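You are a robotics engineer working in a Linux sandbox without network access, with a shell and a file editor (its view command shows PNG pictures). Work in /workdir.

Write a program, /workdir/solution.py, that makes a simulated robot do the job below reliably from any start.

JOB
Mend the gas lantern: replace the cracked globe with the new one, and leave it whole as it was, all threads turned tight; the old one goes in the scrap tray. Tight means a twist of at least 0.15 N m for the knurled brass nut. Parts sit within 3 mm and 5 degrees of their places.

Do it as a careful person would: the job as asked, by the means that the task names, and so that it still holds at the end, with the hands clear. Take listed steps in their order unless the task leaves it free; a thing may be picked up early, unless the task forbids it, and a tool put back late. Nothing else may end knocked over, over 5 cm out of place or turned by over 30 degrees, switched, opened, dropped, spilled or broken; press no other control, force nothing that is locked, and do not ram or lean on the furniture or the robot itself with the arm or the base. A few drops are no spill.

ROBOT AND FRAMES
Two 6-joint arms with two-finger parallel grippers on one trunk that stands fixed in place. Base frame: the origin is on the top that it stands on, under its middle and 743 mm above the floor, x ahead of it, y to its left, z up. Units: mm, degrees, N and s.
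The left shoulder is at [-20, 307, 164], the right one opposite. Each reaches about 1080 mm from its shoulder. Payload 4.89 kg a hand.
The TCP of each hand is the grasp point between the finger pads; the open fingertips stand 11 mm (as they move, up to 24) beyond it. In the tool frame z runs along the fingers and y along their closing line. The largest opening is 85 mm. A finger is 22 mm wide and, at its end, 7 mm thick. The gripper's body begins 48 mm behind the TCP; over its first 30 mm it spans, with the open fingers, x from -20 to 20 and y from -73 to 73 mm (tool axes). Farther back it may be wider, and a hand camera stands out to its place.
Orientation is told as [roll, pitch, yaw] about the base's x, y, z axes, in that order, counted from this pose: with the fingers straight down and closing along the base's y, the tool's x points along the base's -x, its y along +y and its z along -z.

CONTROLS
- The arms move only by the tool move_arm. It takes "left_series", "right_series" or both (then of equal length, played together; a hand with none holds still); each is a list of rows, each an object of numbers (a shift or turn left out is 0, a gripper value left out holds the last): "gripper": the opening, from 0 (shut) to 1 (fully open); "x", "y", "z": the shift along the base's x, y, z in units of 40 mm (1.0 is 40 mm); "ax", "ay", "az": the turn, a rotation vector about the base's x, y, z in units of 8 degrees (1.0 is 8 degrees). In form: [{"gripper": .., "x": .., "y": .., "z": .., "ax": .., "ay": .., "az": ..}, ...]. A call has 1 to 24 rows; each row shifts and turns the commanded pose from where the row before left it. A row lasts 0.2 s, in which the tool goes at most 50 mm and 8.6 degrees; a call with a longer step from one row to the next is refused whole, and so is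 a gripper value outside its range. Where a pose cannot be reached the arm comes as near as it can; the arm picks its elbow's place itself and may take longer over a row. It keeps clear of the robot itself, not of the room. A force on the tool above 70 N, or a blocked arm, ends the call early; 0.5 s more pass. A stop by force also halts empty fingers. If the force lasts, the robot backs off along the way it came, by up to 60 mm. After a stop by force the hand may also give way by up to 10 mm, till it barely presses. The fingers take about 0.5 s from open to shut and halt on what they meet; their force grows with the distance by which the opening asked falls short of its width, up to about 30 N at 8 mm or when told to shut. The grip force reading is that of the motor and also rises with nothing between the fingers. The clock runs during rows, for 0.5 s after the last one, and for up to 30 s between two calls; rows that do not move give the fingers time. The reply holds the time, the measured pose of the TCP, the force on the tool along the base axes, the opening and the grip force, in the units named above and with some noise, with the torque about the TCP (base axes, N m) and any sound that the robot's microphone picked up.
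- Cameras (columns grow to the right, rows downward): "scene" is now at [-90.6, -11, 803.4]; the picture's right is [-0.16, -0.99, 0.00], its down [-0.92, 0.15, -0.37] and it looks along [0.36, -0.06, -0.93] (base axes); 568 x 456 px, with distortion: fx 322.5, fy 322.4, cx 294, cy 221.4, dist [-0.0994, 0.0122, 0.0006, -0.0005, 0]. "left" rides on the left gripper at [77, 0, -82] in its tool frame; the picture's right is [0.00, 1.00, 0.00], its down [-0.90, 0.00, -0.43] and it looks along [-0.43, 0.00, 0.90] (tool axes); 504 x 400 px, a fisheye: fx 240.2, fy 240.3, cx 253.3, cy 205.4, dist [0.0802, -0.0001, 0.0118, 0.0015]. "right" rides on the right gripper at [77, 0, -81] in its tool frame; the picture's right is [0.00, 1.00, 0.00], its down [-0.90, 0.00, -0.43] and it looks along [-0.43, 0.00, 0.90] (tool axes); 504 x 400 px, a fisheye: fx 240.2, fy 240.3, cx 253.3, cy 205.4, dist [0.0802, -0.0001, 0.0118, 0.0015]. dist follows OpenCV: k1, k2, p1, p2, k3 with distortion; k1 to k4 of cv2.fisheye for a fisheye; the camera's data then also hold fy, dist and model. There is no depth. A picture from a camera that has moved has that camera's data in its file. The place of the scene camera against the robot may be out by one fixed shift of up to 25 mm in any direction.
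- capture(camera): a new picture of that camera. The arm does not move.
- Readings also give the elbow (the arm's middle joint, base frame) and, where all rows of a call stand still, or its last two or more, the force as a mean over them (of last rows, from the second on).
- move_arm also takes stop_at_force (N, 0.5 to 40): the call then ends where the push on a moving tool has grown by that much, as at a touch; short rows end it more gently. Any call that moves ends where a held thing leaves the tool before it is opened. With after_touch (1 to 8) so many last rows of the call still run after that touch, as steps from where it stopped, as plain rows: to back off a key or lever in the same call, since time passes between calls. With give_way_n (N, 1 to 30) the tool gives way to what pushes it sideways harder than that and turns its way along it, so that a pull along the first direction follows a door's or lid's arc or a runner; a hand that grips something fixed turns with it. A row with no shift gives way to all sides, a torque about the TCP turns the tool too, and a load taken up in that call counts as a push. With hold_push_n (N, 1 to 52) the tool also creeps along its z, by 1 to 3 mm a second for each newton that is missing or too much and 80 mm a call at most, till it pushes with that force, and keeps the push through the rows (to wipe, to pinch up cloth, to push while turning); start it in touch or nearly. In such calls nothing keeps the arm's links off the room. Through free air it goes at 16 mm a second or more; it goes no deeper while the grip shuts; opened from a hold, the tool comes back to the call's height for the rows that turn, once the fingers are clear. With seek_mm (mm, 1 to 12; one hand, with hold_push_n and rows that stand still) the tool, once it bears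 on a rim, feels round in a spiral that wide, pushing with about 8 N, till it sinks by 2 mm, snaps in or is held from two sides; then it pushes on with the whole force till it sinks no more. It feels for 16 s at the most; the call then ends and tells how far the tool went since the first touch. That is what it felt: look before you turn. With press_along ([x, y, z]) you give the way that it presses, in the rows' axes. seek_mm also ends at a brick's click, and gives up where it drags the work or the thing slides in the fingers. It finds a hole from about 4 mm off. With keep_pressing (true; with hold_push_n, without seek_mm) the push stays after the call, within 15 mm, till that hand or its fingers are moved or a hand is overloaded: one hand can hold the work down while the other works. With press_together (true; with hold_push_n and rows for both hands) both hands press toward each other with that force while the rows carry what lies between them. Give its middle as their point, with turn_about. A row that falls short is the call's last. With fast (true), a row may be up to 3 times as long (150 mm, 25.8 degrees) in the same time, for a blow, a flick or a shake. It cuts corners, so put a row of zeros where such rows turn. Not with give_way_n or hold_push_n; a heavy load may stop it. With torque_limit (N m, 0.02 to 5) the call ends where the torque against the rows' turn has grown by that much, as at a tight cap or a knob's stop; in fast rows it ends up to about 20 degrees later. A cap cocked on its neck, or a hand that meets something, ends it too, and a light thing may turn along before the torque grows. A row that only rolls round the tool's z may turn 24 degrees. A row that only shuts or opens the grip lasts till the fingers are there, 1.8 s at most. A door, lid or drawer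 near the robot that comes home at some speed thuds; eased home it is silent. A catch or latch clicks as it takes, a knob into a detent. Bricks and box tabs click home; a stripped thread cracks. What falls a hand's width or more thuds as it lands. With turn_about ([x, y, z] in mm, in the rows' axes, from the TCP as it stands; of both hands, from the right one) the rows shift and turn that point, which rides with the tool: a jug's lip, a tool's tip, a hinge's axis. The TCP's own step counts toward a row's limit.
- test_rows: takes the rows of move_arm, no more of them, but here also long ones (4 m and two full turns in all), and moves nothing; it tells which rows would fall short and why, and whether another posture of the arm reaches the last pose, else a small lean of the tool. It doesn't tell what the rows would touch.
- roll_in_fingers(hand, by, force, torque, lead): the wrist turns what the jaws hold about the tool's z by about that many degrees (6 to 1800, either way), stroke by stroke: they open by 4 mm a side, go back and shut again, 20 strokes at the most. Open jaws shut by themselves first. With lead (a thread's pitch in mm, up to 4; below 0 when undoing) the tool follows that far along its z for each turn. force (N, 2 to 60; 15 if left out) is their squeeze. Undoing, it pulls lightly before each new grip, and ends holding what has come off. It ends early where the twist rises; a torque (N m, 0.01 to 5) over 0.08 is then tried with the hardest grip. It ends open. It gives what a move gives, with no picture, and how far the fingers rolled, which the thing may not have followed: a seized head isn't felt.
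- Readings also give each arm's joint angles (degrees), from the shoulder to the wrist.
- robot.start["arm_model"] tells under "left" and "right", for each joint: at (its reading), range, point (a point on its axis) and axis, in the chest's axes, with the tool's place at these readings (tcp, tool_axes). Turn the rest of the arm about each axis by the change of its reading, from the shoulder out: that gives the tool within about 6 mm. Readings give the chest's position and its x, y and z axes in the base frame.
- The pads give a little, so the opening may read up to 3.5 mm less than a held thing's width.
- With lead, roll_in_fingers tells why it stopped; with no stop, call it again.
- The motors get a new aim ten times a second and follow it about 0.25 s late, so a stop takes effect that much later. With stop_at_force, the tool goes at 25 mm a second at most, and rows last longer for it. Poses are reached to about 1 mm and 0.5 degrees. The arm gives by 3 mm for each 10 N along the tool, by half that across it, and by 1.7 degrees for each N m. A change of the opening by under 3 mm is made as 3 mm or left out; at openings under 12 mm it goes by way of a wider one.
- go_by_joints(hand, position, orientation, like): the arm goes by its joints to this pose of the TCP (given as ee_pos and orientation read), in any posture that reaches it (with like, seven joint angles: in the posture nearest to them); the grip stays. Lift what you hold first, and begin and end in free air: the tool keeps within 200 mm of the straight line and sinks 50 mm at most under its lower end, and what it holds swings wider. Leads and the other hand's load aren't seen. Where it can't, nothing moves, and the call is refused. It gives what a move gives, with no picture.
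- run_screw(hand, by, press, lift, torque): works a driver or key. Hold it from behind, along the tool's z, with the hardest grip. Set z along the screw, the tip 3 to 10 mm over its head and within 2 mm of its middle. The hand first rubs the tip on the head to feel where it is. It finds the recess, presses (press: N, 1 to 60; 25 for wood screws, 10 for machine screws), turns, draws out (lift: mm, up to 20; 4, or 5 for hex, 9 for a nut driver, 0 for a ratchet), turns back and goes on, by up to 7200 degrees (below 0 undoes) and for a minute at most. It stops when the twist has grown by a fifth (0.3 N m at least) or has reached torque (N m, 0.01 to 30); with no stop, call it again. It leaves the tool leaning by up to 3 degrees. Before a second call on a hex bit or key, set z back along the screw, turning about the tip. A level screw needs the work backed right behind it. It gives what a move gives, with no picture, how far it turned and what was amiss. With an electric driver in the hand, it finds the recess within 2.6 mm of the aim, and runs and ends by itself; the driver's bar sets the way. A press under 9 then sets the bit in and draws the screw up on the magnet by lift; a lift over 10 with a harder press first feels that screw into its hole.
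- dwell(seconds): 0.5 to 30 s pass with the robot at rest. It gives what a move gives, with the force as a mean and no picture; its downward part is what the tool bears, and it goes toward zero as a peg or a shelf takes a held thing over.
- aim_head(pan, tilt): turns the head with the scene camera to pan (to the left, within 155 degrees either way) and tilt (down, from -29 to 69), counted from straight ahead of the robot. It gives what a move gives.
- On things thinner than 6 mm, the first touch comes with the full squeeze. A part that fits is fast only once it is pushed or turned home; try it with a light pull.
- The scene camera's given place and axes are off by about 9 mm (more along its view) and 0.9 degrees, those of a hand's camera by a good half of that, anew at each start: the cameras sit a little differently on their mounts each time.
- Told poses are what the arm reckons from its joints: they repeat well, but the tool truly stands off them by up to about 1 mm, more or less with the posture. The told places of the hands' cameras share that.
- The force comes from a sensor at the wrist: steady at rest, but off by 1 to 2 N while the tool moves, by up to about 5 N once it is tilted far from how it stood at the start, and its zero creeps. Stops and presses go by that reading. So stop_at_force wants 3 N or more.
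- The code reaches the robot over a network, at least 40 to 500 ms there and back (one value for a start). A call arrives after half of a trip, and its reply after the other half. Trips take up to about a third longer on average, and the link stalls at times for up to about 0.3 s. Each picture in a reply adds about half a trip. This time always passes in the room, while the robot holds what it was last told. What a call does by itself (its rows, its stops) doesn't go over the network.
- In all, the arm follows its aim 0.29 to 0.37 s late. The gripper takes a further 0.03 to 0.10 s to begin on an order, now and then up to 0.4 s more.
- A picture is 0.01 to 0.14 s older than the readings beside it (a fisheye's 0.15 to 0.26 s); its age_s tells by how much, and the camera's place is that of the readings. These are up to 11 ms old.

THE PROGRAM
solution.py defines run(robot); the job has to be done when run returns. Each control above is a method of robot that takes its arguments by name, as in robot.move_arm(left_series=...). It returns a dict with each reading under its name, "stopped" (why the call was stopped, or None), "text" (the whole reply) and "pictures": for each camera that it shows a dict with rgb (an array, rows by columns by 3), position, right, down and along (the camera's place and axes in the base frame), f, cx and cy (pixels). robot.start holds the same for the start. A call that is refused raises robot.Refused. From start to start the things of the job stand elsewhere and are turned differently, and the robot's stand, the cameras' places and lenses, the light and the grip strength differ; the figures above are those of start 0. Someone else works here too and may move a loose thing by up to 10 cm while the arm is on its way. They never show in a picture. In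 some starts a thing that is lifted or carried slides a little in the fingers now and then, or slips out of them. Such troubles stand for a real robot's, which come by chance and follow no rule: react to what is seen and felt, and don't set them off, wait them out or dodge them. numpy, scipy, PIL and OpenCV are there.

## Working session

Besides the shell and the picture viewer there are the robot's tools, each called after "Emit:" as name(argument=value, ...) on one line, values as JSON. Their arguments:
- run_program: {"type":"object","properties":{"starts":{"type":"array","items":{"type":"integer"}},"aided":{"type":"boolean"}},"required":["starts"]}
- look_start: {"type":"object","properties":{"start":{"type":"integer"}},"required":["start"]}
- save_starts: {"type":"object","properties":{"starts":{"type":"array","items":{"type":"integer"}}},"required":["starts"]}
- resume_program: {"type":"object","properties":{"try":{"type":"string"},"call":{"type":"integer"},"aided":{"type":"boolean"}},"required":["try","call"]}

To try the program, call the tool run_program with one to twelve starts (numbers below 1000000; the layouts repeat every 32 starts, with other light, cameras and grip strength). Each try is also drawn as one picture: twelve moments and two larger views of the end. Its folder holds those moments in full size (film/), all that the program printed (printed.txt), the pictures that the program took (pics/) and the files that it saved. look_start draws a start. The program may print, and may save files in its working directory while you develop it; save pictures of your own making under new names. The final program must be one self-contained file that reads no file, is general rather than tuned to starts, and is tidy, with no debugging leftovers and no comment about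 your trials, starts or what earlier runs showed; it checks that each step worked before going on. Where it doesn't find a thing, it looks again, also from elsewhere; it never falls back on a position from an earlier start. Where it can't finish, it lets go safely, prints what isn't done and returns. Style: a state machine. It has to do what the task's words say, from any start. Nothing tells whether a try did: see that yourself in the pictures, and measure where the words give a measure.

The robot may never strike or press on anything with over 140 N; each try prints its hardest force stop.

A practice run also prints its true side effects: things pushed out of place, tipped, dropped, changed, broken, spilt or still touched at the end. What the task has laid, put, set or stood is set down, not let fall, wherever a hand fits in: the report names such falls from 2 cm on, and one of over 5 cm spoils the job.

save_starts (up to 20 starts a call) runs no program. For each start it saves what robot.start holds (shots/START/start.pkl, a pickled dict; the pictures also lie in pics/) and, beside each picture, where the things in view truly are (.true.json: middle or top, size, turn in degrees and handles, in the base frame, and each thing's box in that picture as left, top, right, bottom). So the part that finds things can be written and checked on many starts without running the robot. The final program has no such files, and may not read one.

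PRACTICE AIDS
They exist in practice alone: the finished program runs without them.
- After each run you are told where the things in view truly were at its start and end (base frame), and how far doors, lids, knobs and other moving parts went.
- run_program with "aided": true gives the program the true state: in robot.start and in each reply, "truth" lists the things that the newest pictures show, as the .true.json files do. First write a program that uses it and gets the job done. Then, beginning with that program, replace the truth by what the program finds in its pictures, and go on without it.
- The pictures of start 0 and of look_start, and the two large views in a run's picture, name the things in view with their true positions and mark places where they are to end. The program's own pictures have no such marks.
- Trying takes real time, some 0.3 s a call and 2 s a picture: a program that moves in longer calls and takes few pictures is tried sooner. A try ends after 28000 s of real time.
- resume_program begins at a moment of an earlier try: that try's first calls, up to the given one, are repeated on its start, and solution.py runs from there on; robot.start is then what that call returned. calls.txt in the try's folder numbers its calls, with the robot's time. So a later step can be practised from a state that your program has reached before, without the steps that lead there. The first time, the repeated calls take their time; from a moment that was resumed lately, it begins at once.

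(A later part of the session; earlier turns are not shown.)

```bash
cd /workdir; cat > dev/lg <<'E'
#!/bin/bash
sed -e 's/move_arm//; s/_series//; s/the force on the tool changed[^"]*/TOUCH/; s/hand out of reach, approached as far as the arm can//' | tr -d "',[]" | cut -c1-${1:-230}
E
chmod +x dev/lg; for s in 9 12; do grep -E 'globe|sound|thud' runs/011_start$s/calls.log | tail -4 | dev/lg 330; tail -9 runs/011_start$s/calls.log | head -4 | dev/lg 330; echo; done; for s in 5 13 14; do grep -E 'short|leant' runs/011_start$s/calls.log | dev/lg 300; done; grep -B2 '\[25, 131' runs/011_start16/calls.log | dev/lg; grep -l -E 'leant|short by' runs/01[01]*/calls.log; grep lanhood runs/011_start0/calls.log | grep -v branut| sed -n 6,16p | dev/lg
```

```text
99 capture camera=left None (craglobe 227 136 89 129.0 0) taken
100  left 200.8 228.6 135.9 81.7 0.0 0.2 -80.4 -0.3 0.7 -0.6 -0.11 -0.04 0.0 57.2 (craglobe 228 136 43 129.0 0) 
101  left 202.0 228.4 135.8 83.3 0.0 0.2 -80.4 -0.4 0.5 -0.8 -0.08 -0.05 -0.01 57.2 (craglobe 228 136 44 129.0 0) 
103  left stop_at_force=4.0 204.6 229.0 135.7 69.6 0.1 0.1 -80.4 0.2 0.0 0.8 -0.02 0.02 -0.01 57.2 (craglobe 229 136 31 129.0 0) "stopped in row 5 (left hand): TOUCH"
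112  left 218.4 157.1 -331.2 118.4 -0.2 0.1 -117.1 0.1 0.4 -0.2 -0.05 0.03 0.01 83.6  left : row 1 (row 1: the arm would meet the other arm; short by 24.0 mm and 0.0 degrees)
113  left 219.7 157.1 -331.2 118.4 -0.2 0.1 -117.1 -0.2 0.5 -0.2 -0.06 -0.01 0.0 83.6  left : row 1 (row 1: the arm would meet the other arm; short by 24.0 mm and 0.0 degrees)
114 capture camera=left None  taken
115  left 221.9 157.1 -331.2 118.4 -0.2 0.1 -117.4 0.6 0.4 -0.3 -0.04 0.1 0.0 0.0  

0 start 0.0 525.1 -197.4 380.0 0.0 -0.1 0.0 0.1 0.1 0.1 -0.01 0.01 -0.01 85.2 (lantank 162 39 100 89.0 0) (newglobe 247 -243 33 47.0 11) (lanhood 162 39 174 89.0 0) (branut 162 39 204 89.0 0) (craglobe 162 39 126 89.0 0) (lanscrap 183 217 -3 58.0 None) 
36  right 54.2 162.1 38.5 224.3 -0.2 0.1 -143.9 -0.4 0.1 -6.0 0.07 -0.11 0.02 28.0 (lantank 162 39 100 90.0 0) (lanhood 162 39 174 90.0 0) (branut 162 39 206 -14.0 0) (craglobe 162 39 126 90.0 0) 
90  right 163.4 161.7 38.8 164.5 0.0 -0.2 120.9 -1.0 -1.0 2.8 0.01 -0.09 0.01 57.2 (craglobe 162 38 126 90.0 0) 
92  right 165.8 161.6 38.5 243.0 -0.2 0.1 120.9 -0.2 -0.6 -0.6 0.07 -0.03 0.0 0.0 (craglobe 161 38 126 91.0 0) stopped in row 8 (right hand): the held thing left the tool; the commanded pose is now the measured one
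89 capture camera=right None  taken
90  right 163.4 161.7 38.8 164.5 0.0 -0.2 120.9 -1.0 -1.0 2.8 0.01 -0.09 0.01 57.2 (craglobe 162 38 126 90.0 0) 
91 capture camera=right None  taken
92  right 165.8 161.6 38.5 243.0 -0.2 0.1 120.9 -0.2 -0.6 -0.6 0.07 -0.03 0.0 0.0 (craglobe 161 38 126 91.0 0) stopped in row 8 (right hand): the held thing left the tool; the commanded pose is now the measured one

91  left 161.1 134.2 259.2 158.8 0.1 0.0 133.7 0.6 -0.4 -0.6 0.06 -0.02 0.01 58.0 (craglobe 133 260 120 143.0 2) "left : row 15 (row 15: the arm would meet the robots body; short by 25.0 mm and 0.0 degrees)" the left upper arm leant on something up to 7 N
14  left 14.1 250.4 -51.1 411.9 -0.2 0.1 -177.4 0.8 0.9 -0.5 -0.12 0.12 0.0 85.2  the left upper arm leant on something up to 19 N stops so far: 1 stopped in row 7 (left hand): the arm was blocked (upper arm on something outside); the commanded pose is now the measured one
97  left 160.0 170.0 262.8 112.6 0.0 0.1 154.0 0.2 0.1 -0.3 0.0 0.03 0.01 58.0 (craglobe 170 263 75 -17.0 0) "left : row 2 (row 2: the arm would meet the robots body; short by 24.0 mm and 0.0 degrees)"
128  left 215.5 302.2 40.8 559.2 -0.1 0.0 176.8 0.1 0.3 -0.1 -0.04 0.01 0.02 85.1  
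129  right 218.1 79.8 120.6 89.3 0.0 0.1 -151.5 0.4 0.6 0.8 -0.07 0.03 -0.02 83.2 (lanhood 76 122 15 102.0 0) 
130 capture camera=right None (lanhood 25 131 15 104.0 0) taken
runs/011_start13/calls.log
runs/011_start14/calls.log
runs/011_start5/calls.log
runs/011_start9/calls.log
79  left 194.3 140.0 -220.2 59.4 -0.1 -0.2 64.4 0.6 0.2 -1.3 -0.03 0.08 0.0 35.9 (lanhood 140 -220 30 100.0 0) 
81  left stop_at_force=4.0 196.3 140.1 -220.7 52.6 -0.2 -0.1 64.3 -0.3 0.3 0.2 -0.14 -0.1 0.0 35.9 (lanhood 140 -221 23 100.0 0) "stopped in row 4 (left hand): TOUCH"
82  left hold_push_n=8 198.8 140.3 -220.8 51.7 -0.7 0.0 64.4 -1.1 2.5 7.1 -0.31 -0.23 0.01 35.9 (lanhood 141 -221 23 100.0 1) 
83  left 201.1 140.3 -220.7 51.6 -0.7 0.1 64.4 -0.5 0.7 -0.2 -0.1 -0.08 -0.01 61.4 (lanhood 141 -221 21 100.0 4) 
134  left 282.6 140.7 -220.5 85.2 0.1 -0.2 -55.8 -0.5 -0.2 -1.3 0.03 -0.08 -0.01 37.7 (lanhood 140 -220 61 100.0 4) 
136  left 286.5 155.8 -100.7 281.7 0.0 0.2 -49.7 -0.2 0.1 -1.3 -0.03 -0.03 -0.01 37.7 (lanhood 155 -101 257 106.0 4) 
138  left 288.0 156.9 -100.4 262.8 0.0 0.2 -49.7 -0.2 0.2 -0.7 -0.03 -0.04 0.01 37.7 (lanhood 157 -100 238 106.0 4) 
140  left stop_at_force=4.0 292.9 157.1 -101.2 201.9 0.0 0.1 -49.7 0.2 0.5 0.2 -0.08 -0.02 0.01 37.7 (newglobe 156 -100 130 -74.0 0) (lanhood 157 -101 178 105.0 0) "stopped in row 17 (left hand): TOUCH"
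176  left 401.6 155.6 -100.8 225.1 -0.1 0.0 47.5 -0.3 2.2 9.6 0.13 0.14 -0.12 27.4 (lanhood 157 -101 177 107.0 0) 
```

```bash
cd /workdir && ls && cat src/a_head.py src/b_arm.py src/c_motion.py
```

```text
dev
lst.py
mont.py
pics
runs
shots
solution.py
src
start0
tmp
"""Mend the gas lantern: nut and hood off, globes swapped, hood and nut on.

Units are mm, degrees, N and N m; places are in the robot's base frame.
The parts of this file: arm model, path planning, robot driver, vision, and
the state machine that does the job.
"""
import itertools
from dataclasses import dataclass, field

import cv2
import numpy as np
from scipy.spatial.transform import Rotation

HANDS = ("left", "right")
OTHER = {"left": "right", "right": "left"}
UP = np.array([0.0, 0.0, 1.0])
FINGERS_DOWN = np.diag([-1.0, 1.0, -1.0])
FULL_OPENING = 85.0


class Trouble(Exception):
    """A step did not work."""


def unit(v):
    return v / np.maximum(np.linalg.norm(v, axis=-1, keepdims=True), 1e-9)


def dot(a, b):
    return np.sum(a * b, axis=-1)


def wrap(angle):
    return (angle + 180.0) % 360.0 - 180.0


def turn(rotation_vector):
    return Rotation.from_rotvec(rotation_vector, degrees=True).as_matrix()


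def turn_vector(matrix):
    return Rotation.from_matrix(matrix).as_rotvec(degrees=True)


def turn_between(a, b):
    """The shortest rotation vector that takes direction a to direction b."""
    normal = np.cross(a, b)
    return unit(normal) * angle_between(a, b)


def angle_between(a, b):
    return np.degrees(np.arctan2(np.linalg.norm(np.cross(a, b)), dot(a, b)))


def compass(angle):
    """The level unit vector at this angle from the base's x."""
    angle = np.radians(angle)
    return np.stack([np.cos(angle), np.sin(angle), 0.0 * angle], axis=-1)


def bearing(v):
    return np.degrees(np.arctan2(v[..., 1], v[..., 0]))


def level_distance(a, b):
    return np.linalg.norm(np.asarray(a)[..., :2] - np.asarray(b)[..., :2], axis=-1)


def at_height(point, z):
    return np.array([point[0], point[1], z])


# ---------------------------------------------------------------- arm model

def capsule_gap(points, a, b, radius):
    along = b - a
    share = np.clip(dot(points - a, along) / np.maximum(dot(along, along), 1e-9), 0, 1)
    return np.linalg.norm(points - a - share[..., None] * along, axis=-1) - radius


def capsule(a, b, radius):
    """An obstacle is a function that gives the distance of points from it."""
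    return lambda points: capsule_gap(points, np.asarray(a, float), np.asarray(b, float), radius)


def outside_gap(*excess):
    excess = np.stack(excess, axis=-1)
    return np.linalg.norm(np.maximum(excess, 0), axis=-1) + np.minimum(excess.max(axis=-1), 0)


def pillar(foot, radius, height):
    return lambda points: outside_gap(level_distance(points, foot) - radius,
                                      points[..., 2] - foot[2] - height)


def block(foot, yaw, length, width, height):
    return lambda points: outside_gap(np.abs((points - foot) @ compass(yaw)) - length / 2,
                                      np.abs((points - foot) @ compass(yaw + 90)) - width / 2,
                                      points[..., 2] - foot[2] - height)


def tent(foot, yaw, length, depth, ridge):
    """A ridge roof on a rectangle; ridge is its (y, z) in the rectangle's axes."""
    front, back = unit(np.array([[-ridge[1], ridge[0] + depth / 2], [ridge[1], depth / 2 - ridge[0]]]))

    def gap(points):
        x = (points - foot) @ compass(yaw)
        yz = np.stack([(points - foot) @ compass(yaw + 90), (points - foot)[..., 2]], axis=-1) - ridge
        return outside_gap(np.abs(x) - length / 2, np.max([yz @ front, yz @ back, yz[..., 1]], axis=0))
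    return gap


HEAD_POLE = ((-5, 0, 105), (-155, 0, 760), 22)
HEAD_STAND = [pillar(np.zeros(3), 58, 45), block(np.array([-28.0, 0, 0]), 0, 196, 66, 108),
              capsule(*HEAD_POLE), capsule((-140, 0, 790), (-140, 0, 850), 75)]


class Arm:
    """Kinematics and outline of one arm, elbow up and wrist ahead.

    A stance is [bearing, reach, height, twist, lean x, lean y]: the TCP in
    cylinder coordinates about the arm's base, the tool's yaw counted from the
    arm's heading, and its lean as a level rotation vector.
    """

    UPPER, FORE, OFFSET, WRIST, TOOL = 425.0, 392.0, 134.0, 100.0, 242.0

    def __init__(self, model, chest):
        self.shoulder = np.add(model["point"][0], chest)
        self.side = np.sign(model["axis"][0][2])
        self.limits = np.delete(np.array(model["range"], float), 2, axis=0)

    def heading(self, around, reach):
        return around - self.side * np.degrees(np.arcsin(np.minimum(self.OFFSET / reach, 1.0)))

    def stance(self, position, axes):
        around, reach = bearing(position - self.shoulder), level_distance(position, self.shoulder)
        heading = self.heading(around, reach)
        lean = turn_between(-UP, axes[:, 2])
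        yaw = bearing(-(turn(-lean) @ axes)[:, 0])
        around += wrap(heading) - heading
        return np.array([around, reach, position[2], wrap(yaw - heading), lean[0], lean[1]])

    def stance_at(self, position, twist, lean=(0.0, 0.0)):
        return np.r_[self.stance(position, FINGERS_DOWN)[:3], twist, lean[:2]]

    def pose(self, stance):
        """Position and tool axes of one stance or of many."""
        around, reach, height, twist, lean_x, lean_y = np.moveaxis(stance, -1, 0)
        position = (at_height(self.shoulder, 0) + reach[..., None] * compass(around)
                    + height[..., None] * UP)
        yaw = self.heading(around, reach) + twist
        lean = np.stack([lean_x, lean_y, 0 * lean_x], axis=-1)
        return position, turn(lean) @ turn(yaw[..., None] * UP) @ FINGERS_DOWN

    def links(self, stances, opening):
        """Capsules round the links for each stance, and which stances are in reach."""
        tcp, axes = self.pose(stances)
        x, y, z = np.moveaxis(axes, -1, 0)
        centre = tcp - self.TOOL * z
        reach = level_distance(centre, self.shoulder)
        around = stances[:, 0] + wrap(bearing(centre - self.shoulder) - stances[:, 0])
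        heading = self.heading(around, reach)
        ahead, aside = compass(heading), self.side * compass(heading + 90)
        down = unit(z - dot(z, aside)[:, None] * aside)
        link = np.cross(down, compass(heading + 90))
        wrist = centre - self.OFFSET * aside - self.WRIST * link
        span = wrist - self.shoulder
        bend = np.arccos(np.clip((dot(span, span) - self.UPPER ** 2 - self.FORE ** 2)
                                 / (2 * self.UPPER * self.FORE), -1, 1))
        lift = (np.arctan2(dot(span, ahead), span[:, 2])
                - np.arctan2(self.FORE * np.sin(bend), self.UPPER + self.FORE * np.cos(bend)))
        shoulder = self.shoulder + 0 * tcp
        elbow = shoulder + self.UPPER * (np.sin(lift)[:, None] * ahead + np.cos(lift)[:, None] * UP)
        pitch = np.arctan2(-link[:, 2], dot(link, ahead))
        roll = np.arctan2(dot(np.cross(x, link), z), -dot(x, link))
        joints = np.column_stack([self.side * heading, np.degrees(np.column_stack(
            [lift, bend, lift + bend - pitch, np.arccos(dot(z, aside)), self.side * roll]))])
        in_reach = (np.all((joints > self.limits[:, 0] + 2) & (joints < self.limits[:, 1] - 2), axis=1)
                    & (reach > self.OFFSET + 12) & (joints[:, 2] > 18))
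        tip = (opening / 2 + 2) * y
        knuckle = (opening / 4 + 32) * y
        return in_reach, {
            "column": (shoulder - 150 * UP, shoulder + 15 * UP, 66),
            "shoulder": (shoulder + 38 * aside, shoulder + 158 * aside, 62),
            "upper arm": (shoulder + 138 * aside, elbow + 138 * aside, 50),
            "elbow": (elbow + 27 * aside, elbow + 147 * aside, 58),
            "forearm": (elbow + 7 * aside, wrist + 7 * aside, 40),
            "wrist": (wrist - 13 * aside, wrist + 127 * aside, 42),
            "wrist link": (centre - 120 * link, centre, 42),
            "hand": (centre - 20 * z, tcp - 90 * z, 41),
            "camera": (tcp + 45 * x - 115 * z, tcp + 82 * x - 98 * z, 28),
            "knuckles": (tcp - 60 * z - knuckle, tcp - 60 * z + knuckle, 22),
            "finger": (tcp - 50 * z + knuckle, tcp + 4 * z + tip, 13),
            "thumb": (tcp - 50 * z - knuckle, tcp + 4 * z - tip, 13),
        }

    def obstacles(self, stance, opening=FULL_OPENING):
        _, links = self.links(stance[None], opening)
        return [capsule(a[0], b[0], radius) for a, b, radius in links.values()]

    def clearance(self, stances, obstacles, opening=FULL_OPENING, load=()):
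        """For each stance the least gap of arm and load to the obstacles and to the arm itself.

        load: capsules in the tool's frame.
        """
        stances = np.atleast_2d(stances)
        in_reach, links = self.links(stances, opening)
        tcp, axes = self.pose(stances)
        parts = list(links.values()) + [(tcp + axes @ a, tcp + axes @ b, r) for a, b, r in load]
        centres, radii, order = [], [], []
        for index, (a, b, radius) in enumerate(parts[1:], start=1):
            count = 2 + int(np.linalg.norm(b[0] - a[0]) / (0.8 * radius))
            centres.append(np.linspace(a, b, count, axis=1))
            radii += [radius] * count
            order += [index] * count
        centres, radii, order = np.concatenate(centres, axis=1), np.array(radii), np.array(order)
        gap = np.where(in_reach, 200.0, -200.0)
        for obstacle in obstacles:
            gap = np.minimum(gap, (obstacle(centres) - radii).min(axis=1))
        names = list(links)
        for name, first in (("column", "wrist"), ("shoulder", "wrist"), ("upper arm", "wrist"),
                            ("forearm", "hand")):
            a, b, radius = links[name]
            far = order >= names.index(first)
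            own = capsule_gap(centres[:, far], a[:, None], b[:, None], radius) - radii[far]
            gap = np.minimum(gap, own.min(axis=1))
        return gap


# ------------------------------------------------------------ path planning

ROW_SHIFT, ROW_TURN, ROW_ROLL = 42.0, 8.0, 23.5
CARRY_SHIFT = 30.0


def row_count(a, b, shift=ROW_SHIFT):
    """How many rows the way between two stances takes."""
    step = b - a
    if np.allclose(np.delete(step, 3), 0):
        return abs(step[3]) / ROW_ROLL
    length = np.linalg.norm([np.radians(step[0]) * max(a[1], b[1]), step[1], step[2]])
    return max(length / shift, np.linalg.norm([abs(step[0] + step[3]), *step[4:]]) / ROW_TURN)


def fill_in(corners, shift=ROW_SHIFT, density=1.0):
    pieces = [np.linspace(a, b, int(np.ceil(density * row_count(a, b, shift))) + 1)[1:]
              for a, b in zip(corners, corners[1:])]
    return np.vstack([corners[0]] + pieces)


def routes(start, goal):
    """Ways from one stance to another as lists of corners, the quickest first."""
    found = [[start, goal]]
    top, middle = max(start[2], goal[2]), (start + goal) / 2
    for rise, timing in itertools.product((0, 40, 90, 150, 220, 300), ("along", "first", "last", "halfway")):
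        up, over = start.copy(), goal.copy()
        up[2] = over[2] = top + rise
        leave, arrive = up.copy(), over.copy()
        if timing == "first":
            leave[3] = goal[3]
        if timing == "last":
            arrive[3] = start[3]
        for detour, shares in itertools.product((0, 60, -60, 130, -130, 220, -220), ((0.5, 0.5), (0.1, 0.9))):
            ways = [leave + share * (arrive - leave) for share in shares]
            for way, twist in zip(ways, (start[3], goal[3])):
                way[1] = max(middle[1] + detour, Arm.OFFSET + 30)
                way[3] = twist if timing == "halfway" else way[3]
            found.append([start, up, leave, *ways, arrive, over, goal])
    return sorted(found, key=lambda way: sum(row_count(a, b) for a, b in zip(way, way[1:])))


def plan_route(start, goal, clearance):
    """The quickest route that keeps a margin; near its ends it may be as close as they are."""
    end_gaps = clearance(np.array([start, goal]))
    if end_gaps[1] < 0:
        return None
    ways = routes(start, goal)
    for margin in (24.0, 10.0):
        for corners in ways:
            if all(keeps_margin(fill_in(corners, density=density), clearance, end_gaps, margin)
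                   for density in (0.4, 3.0)):
                return corners
    return None


def keeps_margin(stances, clearance, end_gaps, margin):
    places = stances[:, 1:2] * compass(stances[:, 0]) + stances[:, 2:3] * UP
    needed = np.full(len(stances), margin)
    for end, gap in zip(places[[0, -1]], end_gaps):
        away = np.linalg.norm((places - end) * [1, 1, 0.15], axis=1)
        needed = np.minimum(needed, gap - 4 + 0.2 * away)
    return bool(np.all(clearance(stances) >= needed))


# ------------------------------------------------------------- robot driver

def row(shift=(0, 0, 0), rotation=(0, 0, 0), opening=None):
    values = np.r_[np.divide(shift, 40.0), np.divide(rotation, 8.0)]
    result = dict(zip(("x", "y", "z", "ax", "ay", "az"), values.tolist()))
    if opening is not None:
        result["gripper"] = float(np.clip(opening / FULL_OPENING, 0, 1))
    return result


def pause(count):
    return [row()] * count


class Hand:
    """One arm with its gripper: readings, and moves that keep track of the commanded pose."""

    GIVE = np.array([0.15, 0.15, 0.3])

    def __init__(self, robot, name):
        self.robot, self.name = robot, name
        self.arm = Arm(robot.start["arm_model"][name], robot.start["chest position"])
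        self.reply = robot.start
        self.force_zero = np.zeros(3)
        self.aim, self.aim_axes = self.position, self.axes

    def reading(self, key):
        return np.array(self.reply[f"{self.name}_{key}"], float)

    @property
    def position(self):
        return self.reading("ee_pos")

    @property
    def axes(self):
        return Rotation.from_euler("xyz", self.reading("orientation"), degrees=True).as_matrix() @ FINGERS_DOWN

    @property
    def stance(self):
        return self.arm.stance(self.aim, self.aim_axes)

    @property
    def opening(self):
        return float(self.reading("gripper_width"))

    @property
    def force(self):
        return self.reading("wrist_force") - self.force_zero

    def tare(self):
        self.force_zero = self.reading("wrist_force")

    def play(self, rows, **options):
        """Run rows; tells whether they ran to their end without a stop."""
        for first in range(0, len(rows), 24):
            batch = rows[first:first + 24]
            self.reply = self.robot.move_arm(**{f"{self.name}_series": batch}, **options)
            for step in batch:
                self.aim = self.aim + [40 * step[key] for key in ("x", "y", "z")]
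                self.aim_axes = turn([8 * step[key] for key in ("ax", "ay", "az")]) @ self.aim_axes
            self._follow_reading()
            if self.reply["stopped"]:
                return False
        return True

    def _follow_reading(self):
        """Stops and presses move the commanded pose; take that over from the readings."""
        unloaded = self.position - self.GIVE * self.force
        self.aim = np.where(np.abs(unloaded - self.aim) > 1.5, unloaded, self.aim)
        error = turn_vector(self.axes @ self.aim_axes.T)
        self.aim_axes = turn(np.where(np.abs(error) > 1.5, error, 0)) @ self.aim_axes

    def line(self, target, axes=None, shift=CARRY_SHIFT):
        way = np.asarray(target) - self.aim
        rotation = np.zeros(3) if axes is None else turn_vector(axes @ self.aim_axes.T)
        count = 1 + int(max(np.linalg.norm(way) / shift, np.linalg.norm(rotation) / ROW_TURN))
        return [row(way / count, rotation / count)] * count

    def move(self, target, axes=None, shift=CARRY_SHIFT):
        self.play(self.line(target, axes, shift))
        self._expect(target)

    def feel(self, target, force=4.0):
        """Go slowly toward the target; tells whether the tool touched something."""
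        return not self.play(self.line(target, shift=4.0), stop_at_force=force)

    def follow(self, corners, shift=ROW_SHIFT):
        positions, axes = self.arm.pose(fill_in(corners, shift))
        rows = []
        for way, before, after in zip(np.diff(positions, axis=0), axes, axes[1:]):
            rotation = turn_vector(after @ before.T)
            only_rolls = np.linalg.norm(way) < 1e-6 and abs(unit(rotation) @ after[:, 2]) > 0.9999
            count = 1 + int(max(np.linalg.norm(way) / 48, np.linalg.norm(rotation) / (23.9 if only_rolls else 8.4)))
            rows += [row(way / count, rotation / count)] * count
        self.play(rows)
        self._expect(positions[-1])

    def _expect(self, target):
        if self.reply["stopped"] or np.linalg.norm(self.position - target) > 6:
            raise Trouble(f"the {self.name} hand did not get where it was sent")

    def settle(self, target, tolerance=0.5):
        """Work off the rest that friction in the joints leaves of a move."""
        for _ in range(3):
            error = target - self.position
            if np.linalg.norm(error * [1, 1, 0.5]) < tolerance:
                return
            self.play(self.line(self.aim + error))

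    def grip(self, opening):
        self.play([row(opening=opening)])

    def roll(self, angle, step=ROW_ROLL, rise=0.0):
        """Rows that turn the tool about its own axis, anticlockwise as seen from behind it."""
        count = int(np.ceil(abs(angle) / step))
        back = -self.aim_axes[:, 2]
        return [row(rise / count * back, angle / count * back) for _ in range(count)]
```

```bash
cd /workdir && cat dev/aided1.py && cat dev/pv.py dev/cam.py dev/lg mont.py && ls dev runs
```

```text
import pickle, time
NAMES={'tank':'gas lantern tank','nut':'knurled brass nut','hood':'lantern hood','old':'cracked globe','new':'new globe'}
HT={'tank':214,'nut':18,'hood':42,'old':70,'new':70}
GRIP={'nut':28,'hood':45,'old':73,'new':73}; WID={'nut':28,'hood':36,'old':58,'new':58}; RAD={'nut':14,'hood':48,'old':29,'new':29}
SEAT={'nut':202,'hood':160,'new':98}
class Spy:
    def __init__(s,r):
        s.r=r; s.start=r.start; s.Refused=r.Refused; s.T={}; s.n=0; s.log=open('calls.log','w'); s.note(r.start,'start'); s.k=0
    def note(s,rep,name):
        ch=[]
        for t in rep.get('truth') or []:
            o=s.T.get(t['name']); c=t.get('centre',t.get('top'))
            if o is None or np.abs(np.subtract(o.get('centre',o.get('top')),c)).max()>0 or o.get('tilt')!=t.get('tilt') or o.get('yaw')!=t.get('yaw'): ch.append((t['name'].split()[-2][:3]+t['name'].split()[-1],[int(v) for v in c],t.get('yaw'),t.get('tilt')))
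            s.T[t['name']]=t
        ex=[x for x in rep['text'].split('\n') if not x.startswith(('left_','right_','left joints','right joints','chest','head','t:'))]
        h='left' if 'left' in name else 'right'
        print(s.n,name,rep.get('t'),*[rep.get(h+'_'+k) for k in('ee_pos','orientation','wrist_force','torque','gripper_width')] if 't' in rep else '',ch,ex,file=s.log,flush=True)
    def __getattr__(s,name):
        def f(**kw):
            rep=getattr(s.r,name)(**kw); s.n+=1; s.note(rep,name+' '+' '.join(k if 'series' in k else f'{k}={v}' for k,v in kw.items())); return rep
        return f
def run(robot):
    t0=time.time()
    R=Spy(robot); T=R.T
    H={h:Hand(R,h) for h in HANDS}
    def snap(hand,tag):
        p=R.capture(camera=hand.name)['pictures'][hand.name]
        pickle.dump(dict(pic=p,hand=hand.name,position=hand.position,axes=hand.axes,opening=hand.opening,truth=dict(T),tag=tag,stances={h:H[h].stance for h in HANDS}),open(f'v{R.k:03d}_{tag}.pkl','wb')); R.k+=1
    for h in HANDS:
        hand=H[h]; st=hand.stance
        yaw0=0
        snap(hand,'survey')
        g=st.copy(); face=bearing(-hand.aim); g[3]=np.clip(wrap(face-hand.arm.heading(st[0],st[1])),-165,165); hand.follow([st,g]); snap(hand,'survey')
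        tilt=turn(25*compass(face-90)); ax=tilt@hand.aim_axes
        hand.follow([hand.stance,hand.arm.stance(hand.aim+242*(ax[:,2]+UP),ax)]); snap(hand,'survey'); hand.follow([hand.stance,g])
    z0=T[NAMES['tank']]['foot_top_z'][0]
    def foot(n): return np.array(T[NAMES[n]]['centre'])-HT[n]/2*UP
    def tray(): return at_height(T['lantern scrap']['top'],z0)
    def obst(skip=()):
        o=HEAD_STAND+[]
        if 'tank' not in skip: o+=[pillar(foot('tank'),60,62),pillar(foot('tank'),45,108),pillar(foot('tank'),12,214)]
        if 'tray' not in skip: o.append(block(tray(),T['lantern scrap']['yaw'],140,140,28))
        o+=[pillar(foot(n),RAD[n],HT[n]) for n in RAD if n not in skip]
        if 'lantern leaflet' in T:
            l=T['lantern leaflet']; c=at_height(l['centre'],z0)
            o+=[tent(c,l['yaw'],420,193,(27,265))]
        return o
    def load(n):
        if n is None: return ()
        g=GRIP[n]
        if n=='hood': return [(np.array([a,b,g-14.]),np.array([-a,-b,g-14.]),15) for a,b,_ in 35*compass(np.arange(0,180,45.))]
        return [(np.array([0,0,g-HT[n]+RAD[n]*.7]),np.array([0,0,g-RAD[n]*.7]),RAD[n]+2)]
    def twists(hand,P,zs,skip,held=None):
        tw=np.arange(-165,166,15.); A=hand.arm; o=obst(skip)+H[OTHER[hand.name]].arm.obstacles(H[OTHER[hand.name]].stance)[:1]
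        return tw,np.array([A.clearance(np.array([A.stance_at(P+z*UP,t) for t in tw]),o,load=load(held)) for z in zs]).min(0)
    LAN=('tank','nut','hood','old')
    sc={h:min(twists(H[h],foot('new'),(73,130),('new',))[1].max(),twists(H[h],tray(),(77,130),('tray',))[1].max(),np.sort(twists(H[h],foot('tank'),(171,330),LAN)[1])[5]) for h in HANDS}
    hand=H[max(sc,key=sc.get)]; idle=H[OTHER[hand.name]]; A=hand.arm
    def best(P,zs,skip,held=None):
        tw,c=twists(hand,P,zs,skip,held); return tw[np.argmax(np.minimum(c,45)-0.08*np.abs(tw-hand.stance[3]))]
    def make_room(stances):
        o=[c for s in stances for c in A.obstacles(s)]
        if idle.arm.clearance(idle.stance,o)[0]>25: return
        extra=[A.stance_at(P+z*UP,t) for P,zs in((foot('new'),(73,200)),(tray(),(73,200)),(foot('tank'),(171,340))) for z in zs for t in (0,120,-120)]
        o2=[c for s in extra for c in A.obstacles(s)]
        C=np.array([[hd-idle.arm.heading(0,r),r,z,idle.stance[3],0,0] for hd in range(-160,161,20) for r in (200,320,450) for z in (430,560,680)],float)
        c=np.minimum(idle.arm.clearance(C,o),idle.arm.clearance(C,obst())+10); c2=idle.arm.clearance(C,o2)
        cost=np.array([row_count(idle.stance,x) for x in C])-np.minimum(c,60)*0.5-np.minimum(c2,60)*0.3
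        oo=obst()+A.obstacles(hand.stance)
        for i in np.argsort(cost)[:25]:
            if c[i]<20: continue
            way=plan_route(idle.stance,C[i],lambda s:idle.arm.clearance(s,oo))
            if way is not None: idle.follow(way); return
        raise Trouble('no parking')
    def go(P,tw,held=None,low=0):
        goal=A.stance_at(P,tw); o=obst((held,))+idle.arm.obstacles(idle.stance)[:1]
        way=plan_route(hand.stance,goal,lambda s:A.clearance(s,o,hand.opening,load(held)))
        if way is None: raise Trouble('no route %s %s'%(P,A.clearance(np.array([hand.stance,goal]),o,hand.opening,load(held))))
        make_room(list(fill_in(way,density=0.7))+[A.stance_at(P-low*UP,tw)])
        hand.follow(way,CARRY_SHIFT if held else ROW_SHIFT)
    def check(n):
        if abs(hand.opening-WID[n])>4: 
            hand.play(pause(10)); snap(hand,'lost_'+n); hand.grip(85); hand.move(at_height(hand.aim,330)); snap(hand,'lost_'+n); print(T[NAMES[n]]); raise Trouble('lost '+n)
    def pick(n,skip,hover,lift):
        tw=best(foot(n),(GRIP[n],GRIP[n]+hover),skip); hand.grip(85)
        for _ in range(3):
            tw=best(foot(n),(GRIP[n],GRIP[n]+hover),skip)
            F=foot(n); go(F+(GRIP[n]+hover)*UP,tw,low=hover); snap(hand,'hover_'+n)
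            if np.linalg.norm(foot(n)-F)<3:
                P=foot(n)+GRIP[n]*UP
                if hand.feel(P): print('touch')
                hand.settle(P); snap(hand,'at_'+n)
                if np.linalg.norm(foot(n)-F)<3: break
                hand.move(hand.aim+hover*UP); snap(hand,'moved_'+n)
            print('MOVED',n,F,foot(n))
        hand.grip(0); check(n); snap(hand,'grip_'+n)
        if lift:
            hand.play(hand.line(hand.aim+15*UP,shift=4)+hand.line(hand.aim+(lift-15)*UP,shift=20)); check(n); snap(hand,'lift_'+n)
    def put(n,P,skip,hover,near,off=(0,0,0)):
        tw=best(P,(GRIP[n],GRIP[n]+hover),skip+(n,),n)
        go(P+(GRIP[n]+hover)*UP,tw,n,low=hover); check(n); snap(hand,'carry_'+n)
        d=hand.position-foot(n); hand.tare()
        Q=P+d+near*UP+off; hand.move(Q); hand.settle(Q); snap(hand,'near_'+n)
        t=hand.feel(hand.aim-(near+5)*UP); (t and abs(hand.position[2]-(P+d)[2])<2) or print('put',n,t,'left',(hand.position-(P+d)).round(1),T[NAMES[n]]['tilt'])
        if hand.position[2]-(P+d)[2]>2.5:
            hand.play(pause(8),hold_push_n=8); print(' pushed',(hand.position-(P+d)).round(1),hand.force,T[NAMES[n]]['tilt'])
    def leave(n,rise):
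        hand.grip(WID[n]+25); hand.move(hand.aim+rise*UP); hand.tare(); snap(hand,'left_'+n)
    def spot(n):
        pts=np.array([[60,420],[60,-420],[0,0],foot('tank')[:2]+(50,0),tray()[:2]+(50,0),foot('new')[:2]+(20,0)],np.float32); hull=cv2.convexHull(pts)
        C=np.array([(x,y,z0) for x in range(0,600,20) for y in range(-400,400,20) if cv2.pointPolygonTest(hull,(float(x),float(y)),True)>RAD[n]-10],float)
        o=obst((n,))+[pillar(foot('new'),80,6)]+[pillar(at_height(H[h].arm.shoulder,z0),110,6) for h in HANDS]
        g=np.min([f(C+3*UP) for f in o],axis=0)-RAD[n]
        C=C[np.argsort(-np.minimum(g,45)+0.05*level_distance(C,foot('tank')))]
        for P in C[:80]:
            if twists(hand,P,(GRIP[n],GRIP[n]+50),(n,))[1].max()>20: return P
        raise Trouble('no spot')
    try:
        hand.grip(85)
        for tw,z in ((-120,400),(0,400),(120,400),(120,275),(0,275),(-120,275)):
            go(foot('tank')+z*UP,tw); snap(hand,'calib')
        P=foot('nut')+GRIP['nut']*UP
        hand.play(hand.roll(-35)); hand.feel(P); hand.settle(P); snap(hand,'at_nut'); hand.tare(); hand.grip(0); check('nut'); snap(hand,'grip_nut')
        hand.play(pause(4)+hand.roll(60,10),hold_push_n=15); 
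        hand.play(hand.roll(250),hold_push_n=7)
        for i in range(10):
            hand.play([row((foot('nut')[2]+28-hand.aim[2])*UP,opening=38)]+hand.roll(-310)+[row(),row(opening=0)])
            hand.play([row(-2*UP)]+hand.roll(310,rise=0.86)+[row(),row(3.2*UP)]+pause(2))
            if hand.force[2]>-2.0:
                hand.play([row(1.5*UP)]+pause(2))
                if hand.force[2]>-2.0: break
                hand.play([row(-1.5*UP)])
            hand.play([row(-1.2*UP)])
        print('off after',i+2,hand.reply['t'])
        hand.move(hand.aim+35*UP,shift=6); check('nut'); snap(hand,'lift_nut')
        put('nut',spot('nut'),(),50,12); leave('nut',50)
        pick('hood',LAN,55,80); put('hood',spot('hood'),(),50,12); leave('hood',50)
        pick('old',LAN,85,145); put('old',tray()+4*UP,('tray',),60,12); leave('old',50)
        pick('new',('new',),50,40); put('new',foot('tank')+98*UP,LAN,145,22); leave('new',90)
        pick('hood',('hood',),50,40); put('hood',foot('tank')+160*UP,LAN+('new',),80,60); leave('hood',60)
        pick('nut',('nut',),50,40); put('nut',foot('tank')+208*UP,LAN+('new',),35,12)
        for i in range(10):
            a=hand.stance[3]+160
            ok=hand.play(pause(2)+hand.roll(-a,22 if foot('nut')[2]>z0+203.5 else 9),hold_push_n=8,torque_limit=0.12); True or print('stroke',i,ok,hand.position,hand.force.round(1),hand.reading('torque')[2],T[NAMES['nut']]['centre'],T[NAMES['nut']]['yaw'],T[NAMES['tank']]['yaw'])
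            if not ok: break
            hand.play([row((hand.position[2]-hand.aim[2])*UP),row(),row(opening=38)]+hand.roll(320,rise=foot('nut')[2]+28-hand.position[2])+[row(),row(opening=0)])
        if hand.stance[3]<-120: hand.play([row(opening=38)]+hand.roll(90)+[row(),row(opening=0)])
        hand.play([row(-4.2*UP)])
        n=0
        for i in range(10):
            hand.play(hand.roll(-4)); tq=hand.reading('torque')[2]; print(tq,wrap(T[NAMES['nut']]['yaw']-T[NAMES['tank']]['yaw']),end='; ')
            n+=tq>0.25
            if n==2: break
        hand.play([row((hand.position[2]-hand.aim[2])*UP),row()]); leave('nut',60)
    except Trouble as e: print('TROUBLE',e)
    
import sys,glob,pickle,cv2,numpy as np
sys.path.insert(0,'/workdir')
from mont import mont
# pv.py RUN cols scale crop(x0,y0,x1,y1|-) patterns...
run=sys.argv[1]; ims=[]
for pat in sys.argv[5:]:
    for f in sorted(glob.glob(f'/workdir/runs/{run}/v*{pat}*.pkl')):
        im=pickle.load(open(f,'rb'))['pic']['rgb'][:,:,::-1].copy()
        if sys.argv[4]!='-':
            x0,y0,x1,y1=map(int,sys.argv[4].split(',')); im=im[y0:y1,x0:x1].copy()
        im=cv2.resize(im,None,fx=float(sys.argv[3]),fy=float(sys.argv[3]),interpolation=cv2.INTER_CUBIC if float(sys.argv[3])>1 else cv2.INTER_AREA)
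        cv2.putText(im,f.split('/')[-2].split('start')[1]+' '+f.split('/')[-1][1:-4],(3,14),0,0.5,(0,255,0),1); ims.append(im)
mont(ims,'/workdir/tmp/m1.png',int(sys.argv[2]),1)
import numpy as np, json, cv2
def load(f):
    d=json.load(open(f.replace('.png','.json'))); d['rgb']=cv2.imread(f)[:,:,::-1].copy(); return d
def proj(d,P):
    R=np.array([d['right'],d['down'],d['along']]); X=(np.array(P,float)-d['position'])@R.T
    k=d['dist']
    if d['model']=='fisheye':
        r=np.hypot(X[...,0],X[...,1]); t=np.arctan2(r,X[...,2]); t2=t*t
        s=t*(1+t2*(k[0]+t2*(k[1]+t2*(k[2]+t2*k[3]))))/r
        return np.stack([d['cx']+d['f']*s*X[...,0],d['cy']+d['fy']*s*X[...,1]],-1)
    x=X[...,:2]/X[...,2:]; r2=(x**2).sum(-1,keepdims=True)
    return x*(1+k[0]*r2+k[1]*r2*r2)*[d['f'],d['fy']]+[d['cx'],d['cy']]
def plane(d,o,a,b,ra,rb,res=1.0,grid=50):
    A,B=np.meshgrid(np.arange(ra[0],ra[1],res),np.arange(rb[1],rb[0],-res))
    P=np.array(o,float)+A[...,None]*np.array(a,float)+B[...,None]*np.array(b,float)
    uv=proj(d,P).astype(np.float32)
    im=cv2.remap(d['rgb'][:,:,::-1].copy(),uv[...,0],uv[...,1],cv2.INTER_CUBIC)
    im=(255*(im/255.)**0.7).astype(np.uint8); o=im.copy()
    for g in np.arange(np.ceil(ra[0]/grid)*grid,ra[1],grid):
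        x=int(round((g-ra[0])/res)); cv2.line(o,(x,0),(x,im.shape[0]),(0,255,0),1); cv2.putText(im,str(int(g)),(x+2,12),0,0.4,(0,0,255),1); cv2.putText(o,str(int(g)),(x+2,12),0,0.4,(0,0,255),1)
    for g in np.arange(np.ceil(rb[0]/grid)*grid,rb[1],grid):
        y=int(round((rb[1]-g)/res)); cv2.line(o,(0,y),(im.shape[1],y),(0,255,0),1); cv2.putText(im,str(int(g)),(2,y-2),0,0.4,(0,0,255),1); cv2.putText(o,str(int(g)),(2,y-2),0,0.4,(0,0,255),1)
    return cv2.addWeighted(im,0.7,o,0.3,0)
#!/bin/bash
sed -e 's/move_arm//; s/_series//; s/the force on the tool changed[^"]*/TOUCH/; s/hand out of reach, approached as far as the arm can//' | tr -d "',[]" | cut -c1-${1:-230}
import sys,cv2,numpy as np
def mont(files,out,cols=3,scale=1.0):
    ims=[cv2.imread(f) if isinstance(f,str) else f for f in files]
    ims=[cv2.resize(i,None,fx=scale,fy=scale,interpolation=cv2.INTER_CUBIC if scale>1 else cv2.INTER_AREA) for i in ims]
    h=max(i.shape[0] for i in ims); w=max(i.shape[1] for i in ims)
    rows=(len(ims)+cols-1)//cols
    M=np.zeros((rows*h,cols*w,3),np.uint8)
    for k,i in enumerate(ims):
        M[(k//cols)*h:(k//cols)*h+i.shape[0],(k%cols)*w:(k%cols)*w+i.shape[1]]=i
    cv2.imwrite(out,M)
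if __name__=='__main__':
    mont(sys.argv[4:],sys.argv[1],int(sys.argv[2]),float(sys.argv[3]))
dev:
aided1.py
base.py
cam.py
e1.py
lg
pv.py
reach.py

runs:
002_start1
004_start11
005_start1
006_start1
007_start1
008_start1
009_start1
009_start4
010_start11
010_start20
010_start27
010_start3
010_start6
010_start7
011_start0
011_start1
011_start10
011_start12
011_start13
011_start14
011_start15
011_start16
011_start2
011_start5
011_start8
011_start9
```

```bash
cd /workdir && ls runs/011_start2 | tr '\n' ' ' && python dev/pv.py 011_start2 3 1 - survey calib && cat shots/0/pics/*left*.true.json | head -c 3000; ls shots/0 shots/0/pics
```

```text
calls.log calls.txt film film.png pics printed.txt solution.py v000_survey.pkl v001_survey.pkl v002_survey.pkl v003_survey.pkl v004_survey.pkl v005_survey.pkl v006_calib.pkl v007_calib.pkl v008_calib.pkl v009_calib.pkl v010_calib.pkl v011_calib.pkl v012_at_nut.pkl v013_grip_nut.pkl v014_lift_nut.pkl v015_carry_nut.pkl v016_near_nut.pkl v017_left_nut.pkl v018_hover_hood.pkl v019_at_hood.pkl v020_grip_hood.pkl v021_lift_hood.pkl v022_carry_hood.pkl v023_near_hood.pkl v024_left_hood.pkl v025_hover_old.pkl v026_at_old.pkl v027_grip_old.pkl v028_lift_old.pkl v029_carry_old.pkl v030_near_old.pkl v031_left_old.pkl v032_hover_new.pkl v033_at_new.pkl v034_grip_new.pkl v035_lift_new.pkl v036_carry_new.pkl v037_near_new.pkl v038_left_new.pkl v039_hover_hood.pkl v040_at_hood.pkl v041_grip_hood.pkl v042_lift_hood.pkl v043_carry_hood.pkl v044_near_hood.pkl v045_left_hood.pkl v046_hover_nut.pkl v047_at_nut.pkl v048_grip_nut.pkl v049_lift_nut.pkl v050_carry_nut.pkl v051_near_nut.pkl v052_left_nut.pkl {"time_s": 0.0, "things": [{"name": "gas lantern tank", "centre": [156.0, -101.0, 104.0], "size": [118.0, 118.0, 214.0], "yaw": 116.0, "tilt": 0, "foot_top_z":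 [-3.0, 211.0], "box": [182, -56, 252, 8]}, {"name": "new globe", "centre": [188.0, -352.0, 38.0], "size": [58.0, 57.0, 70.0], "yaw": -80.0, "tilt": 0, "foot_top_z": [3.0, 73.0], "box": [64, -17, 124, 31]}, {"name": "lantern hood", "centre": [156.0, -101.0, 178.0], "size": [96.0, 94.0, 42.0], "yaw": 116.0, "tilt": 0, "foot_top_z": [157.0, 199.0], "box": [165, -103, 244, -35]}, {"name": "knurled brass nut", "centre": [156.0, -101.0, 208.0], "size": [28.0, 28.0, 18.0], "yaw": 116.0, "tilt": 0, "foot_top_z": [199.0, 217.0], "box": [183, -102, 216, -78]}, {"name": "cracked globe", "centre": [156.0, -101.0, 130.0], "size": [58.0, 57.0, 70.0], "yaw": 116.0, "tilt": 0, "foot_top_z": [95.0, 165.0], "box": [197, -50, 233, -31]}, {"name": "lantern scrap", "top": [171.0, 141.0, 1.0], "size": [134.0, 134.0], "yaw": 71.0}]}shots/0:
pics
start.pkl

shots/0/pics:
000_left.json
000_left.png
000_left.true.json
000_right.json
000_right.png
000_right.true.json
000_scene.json
000_scene.png
000_scene.true.json
```

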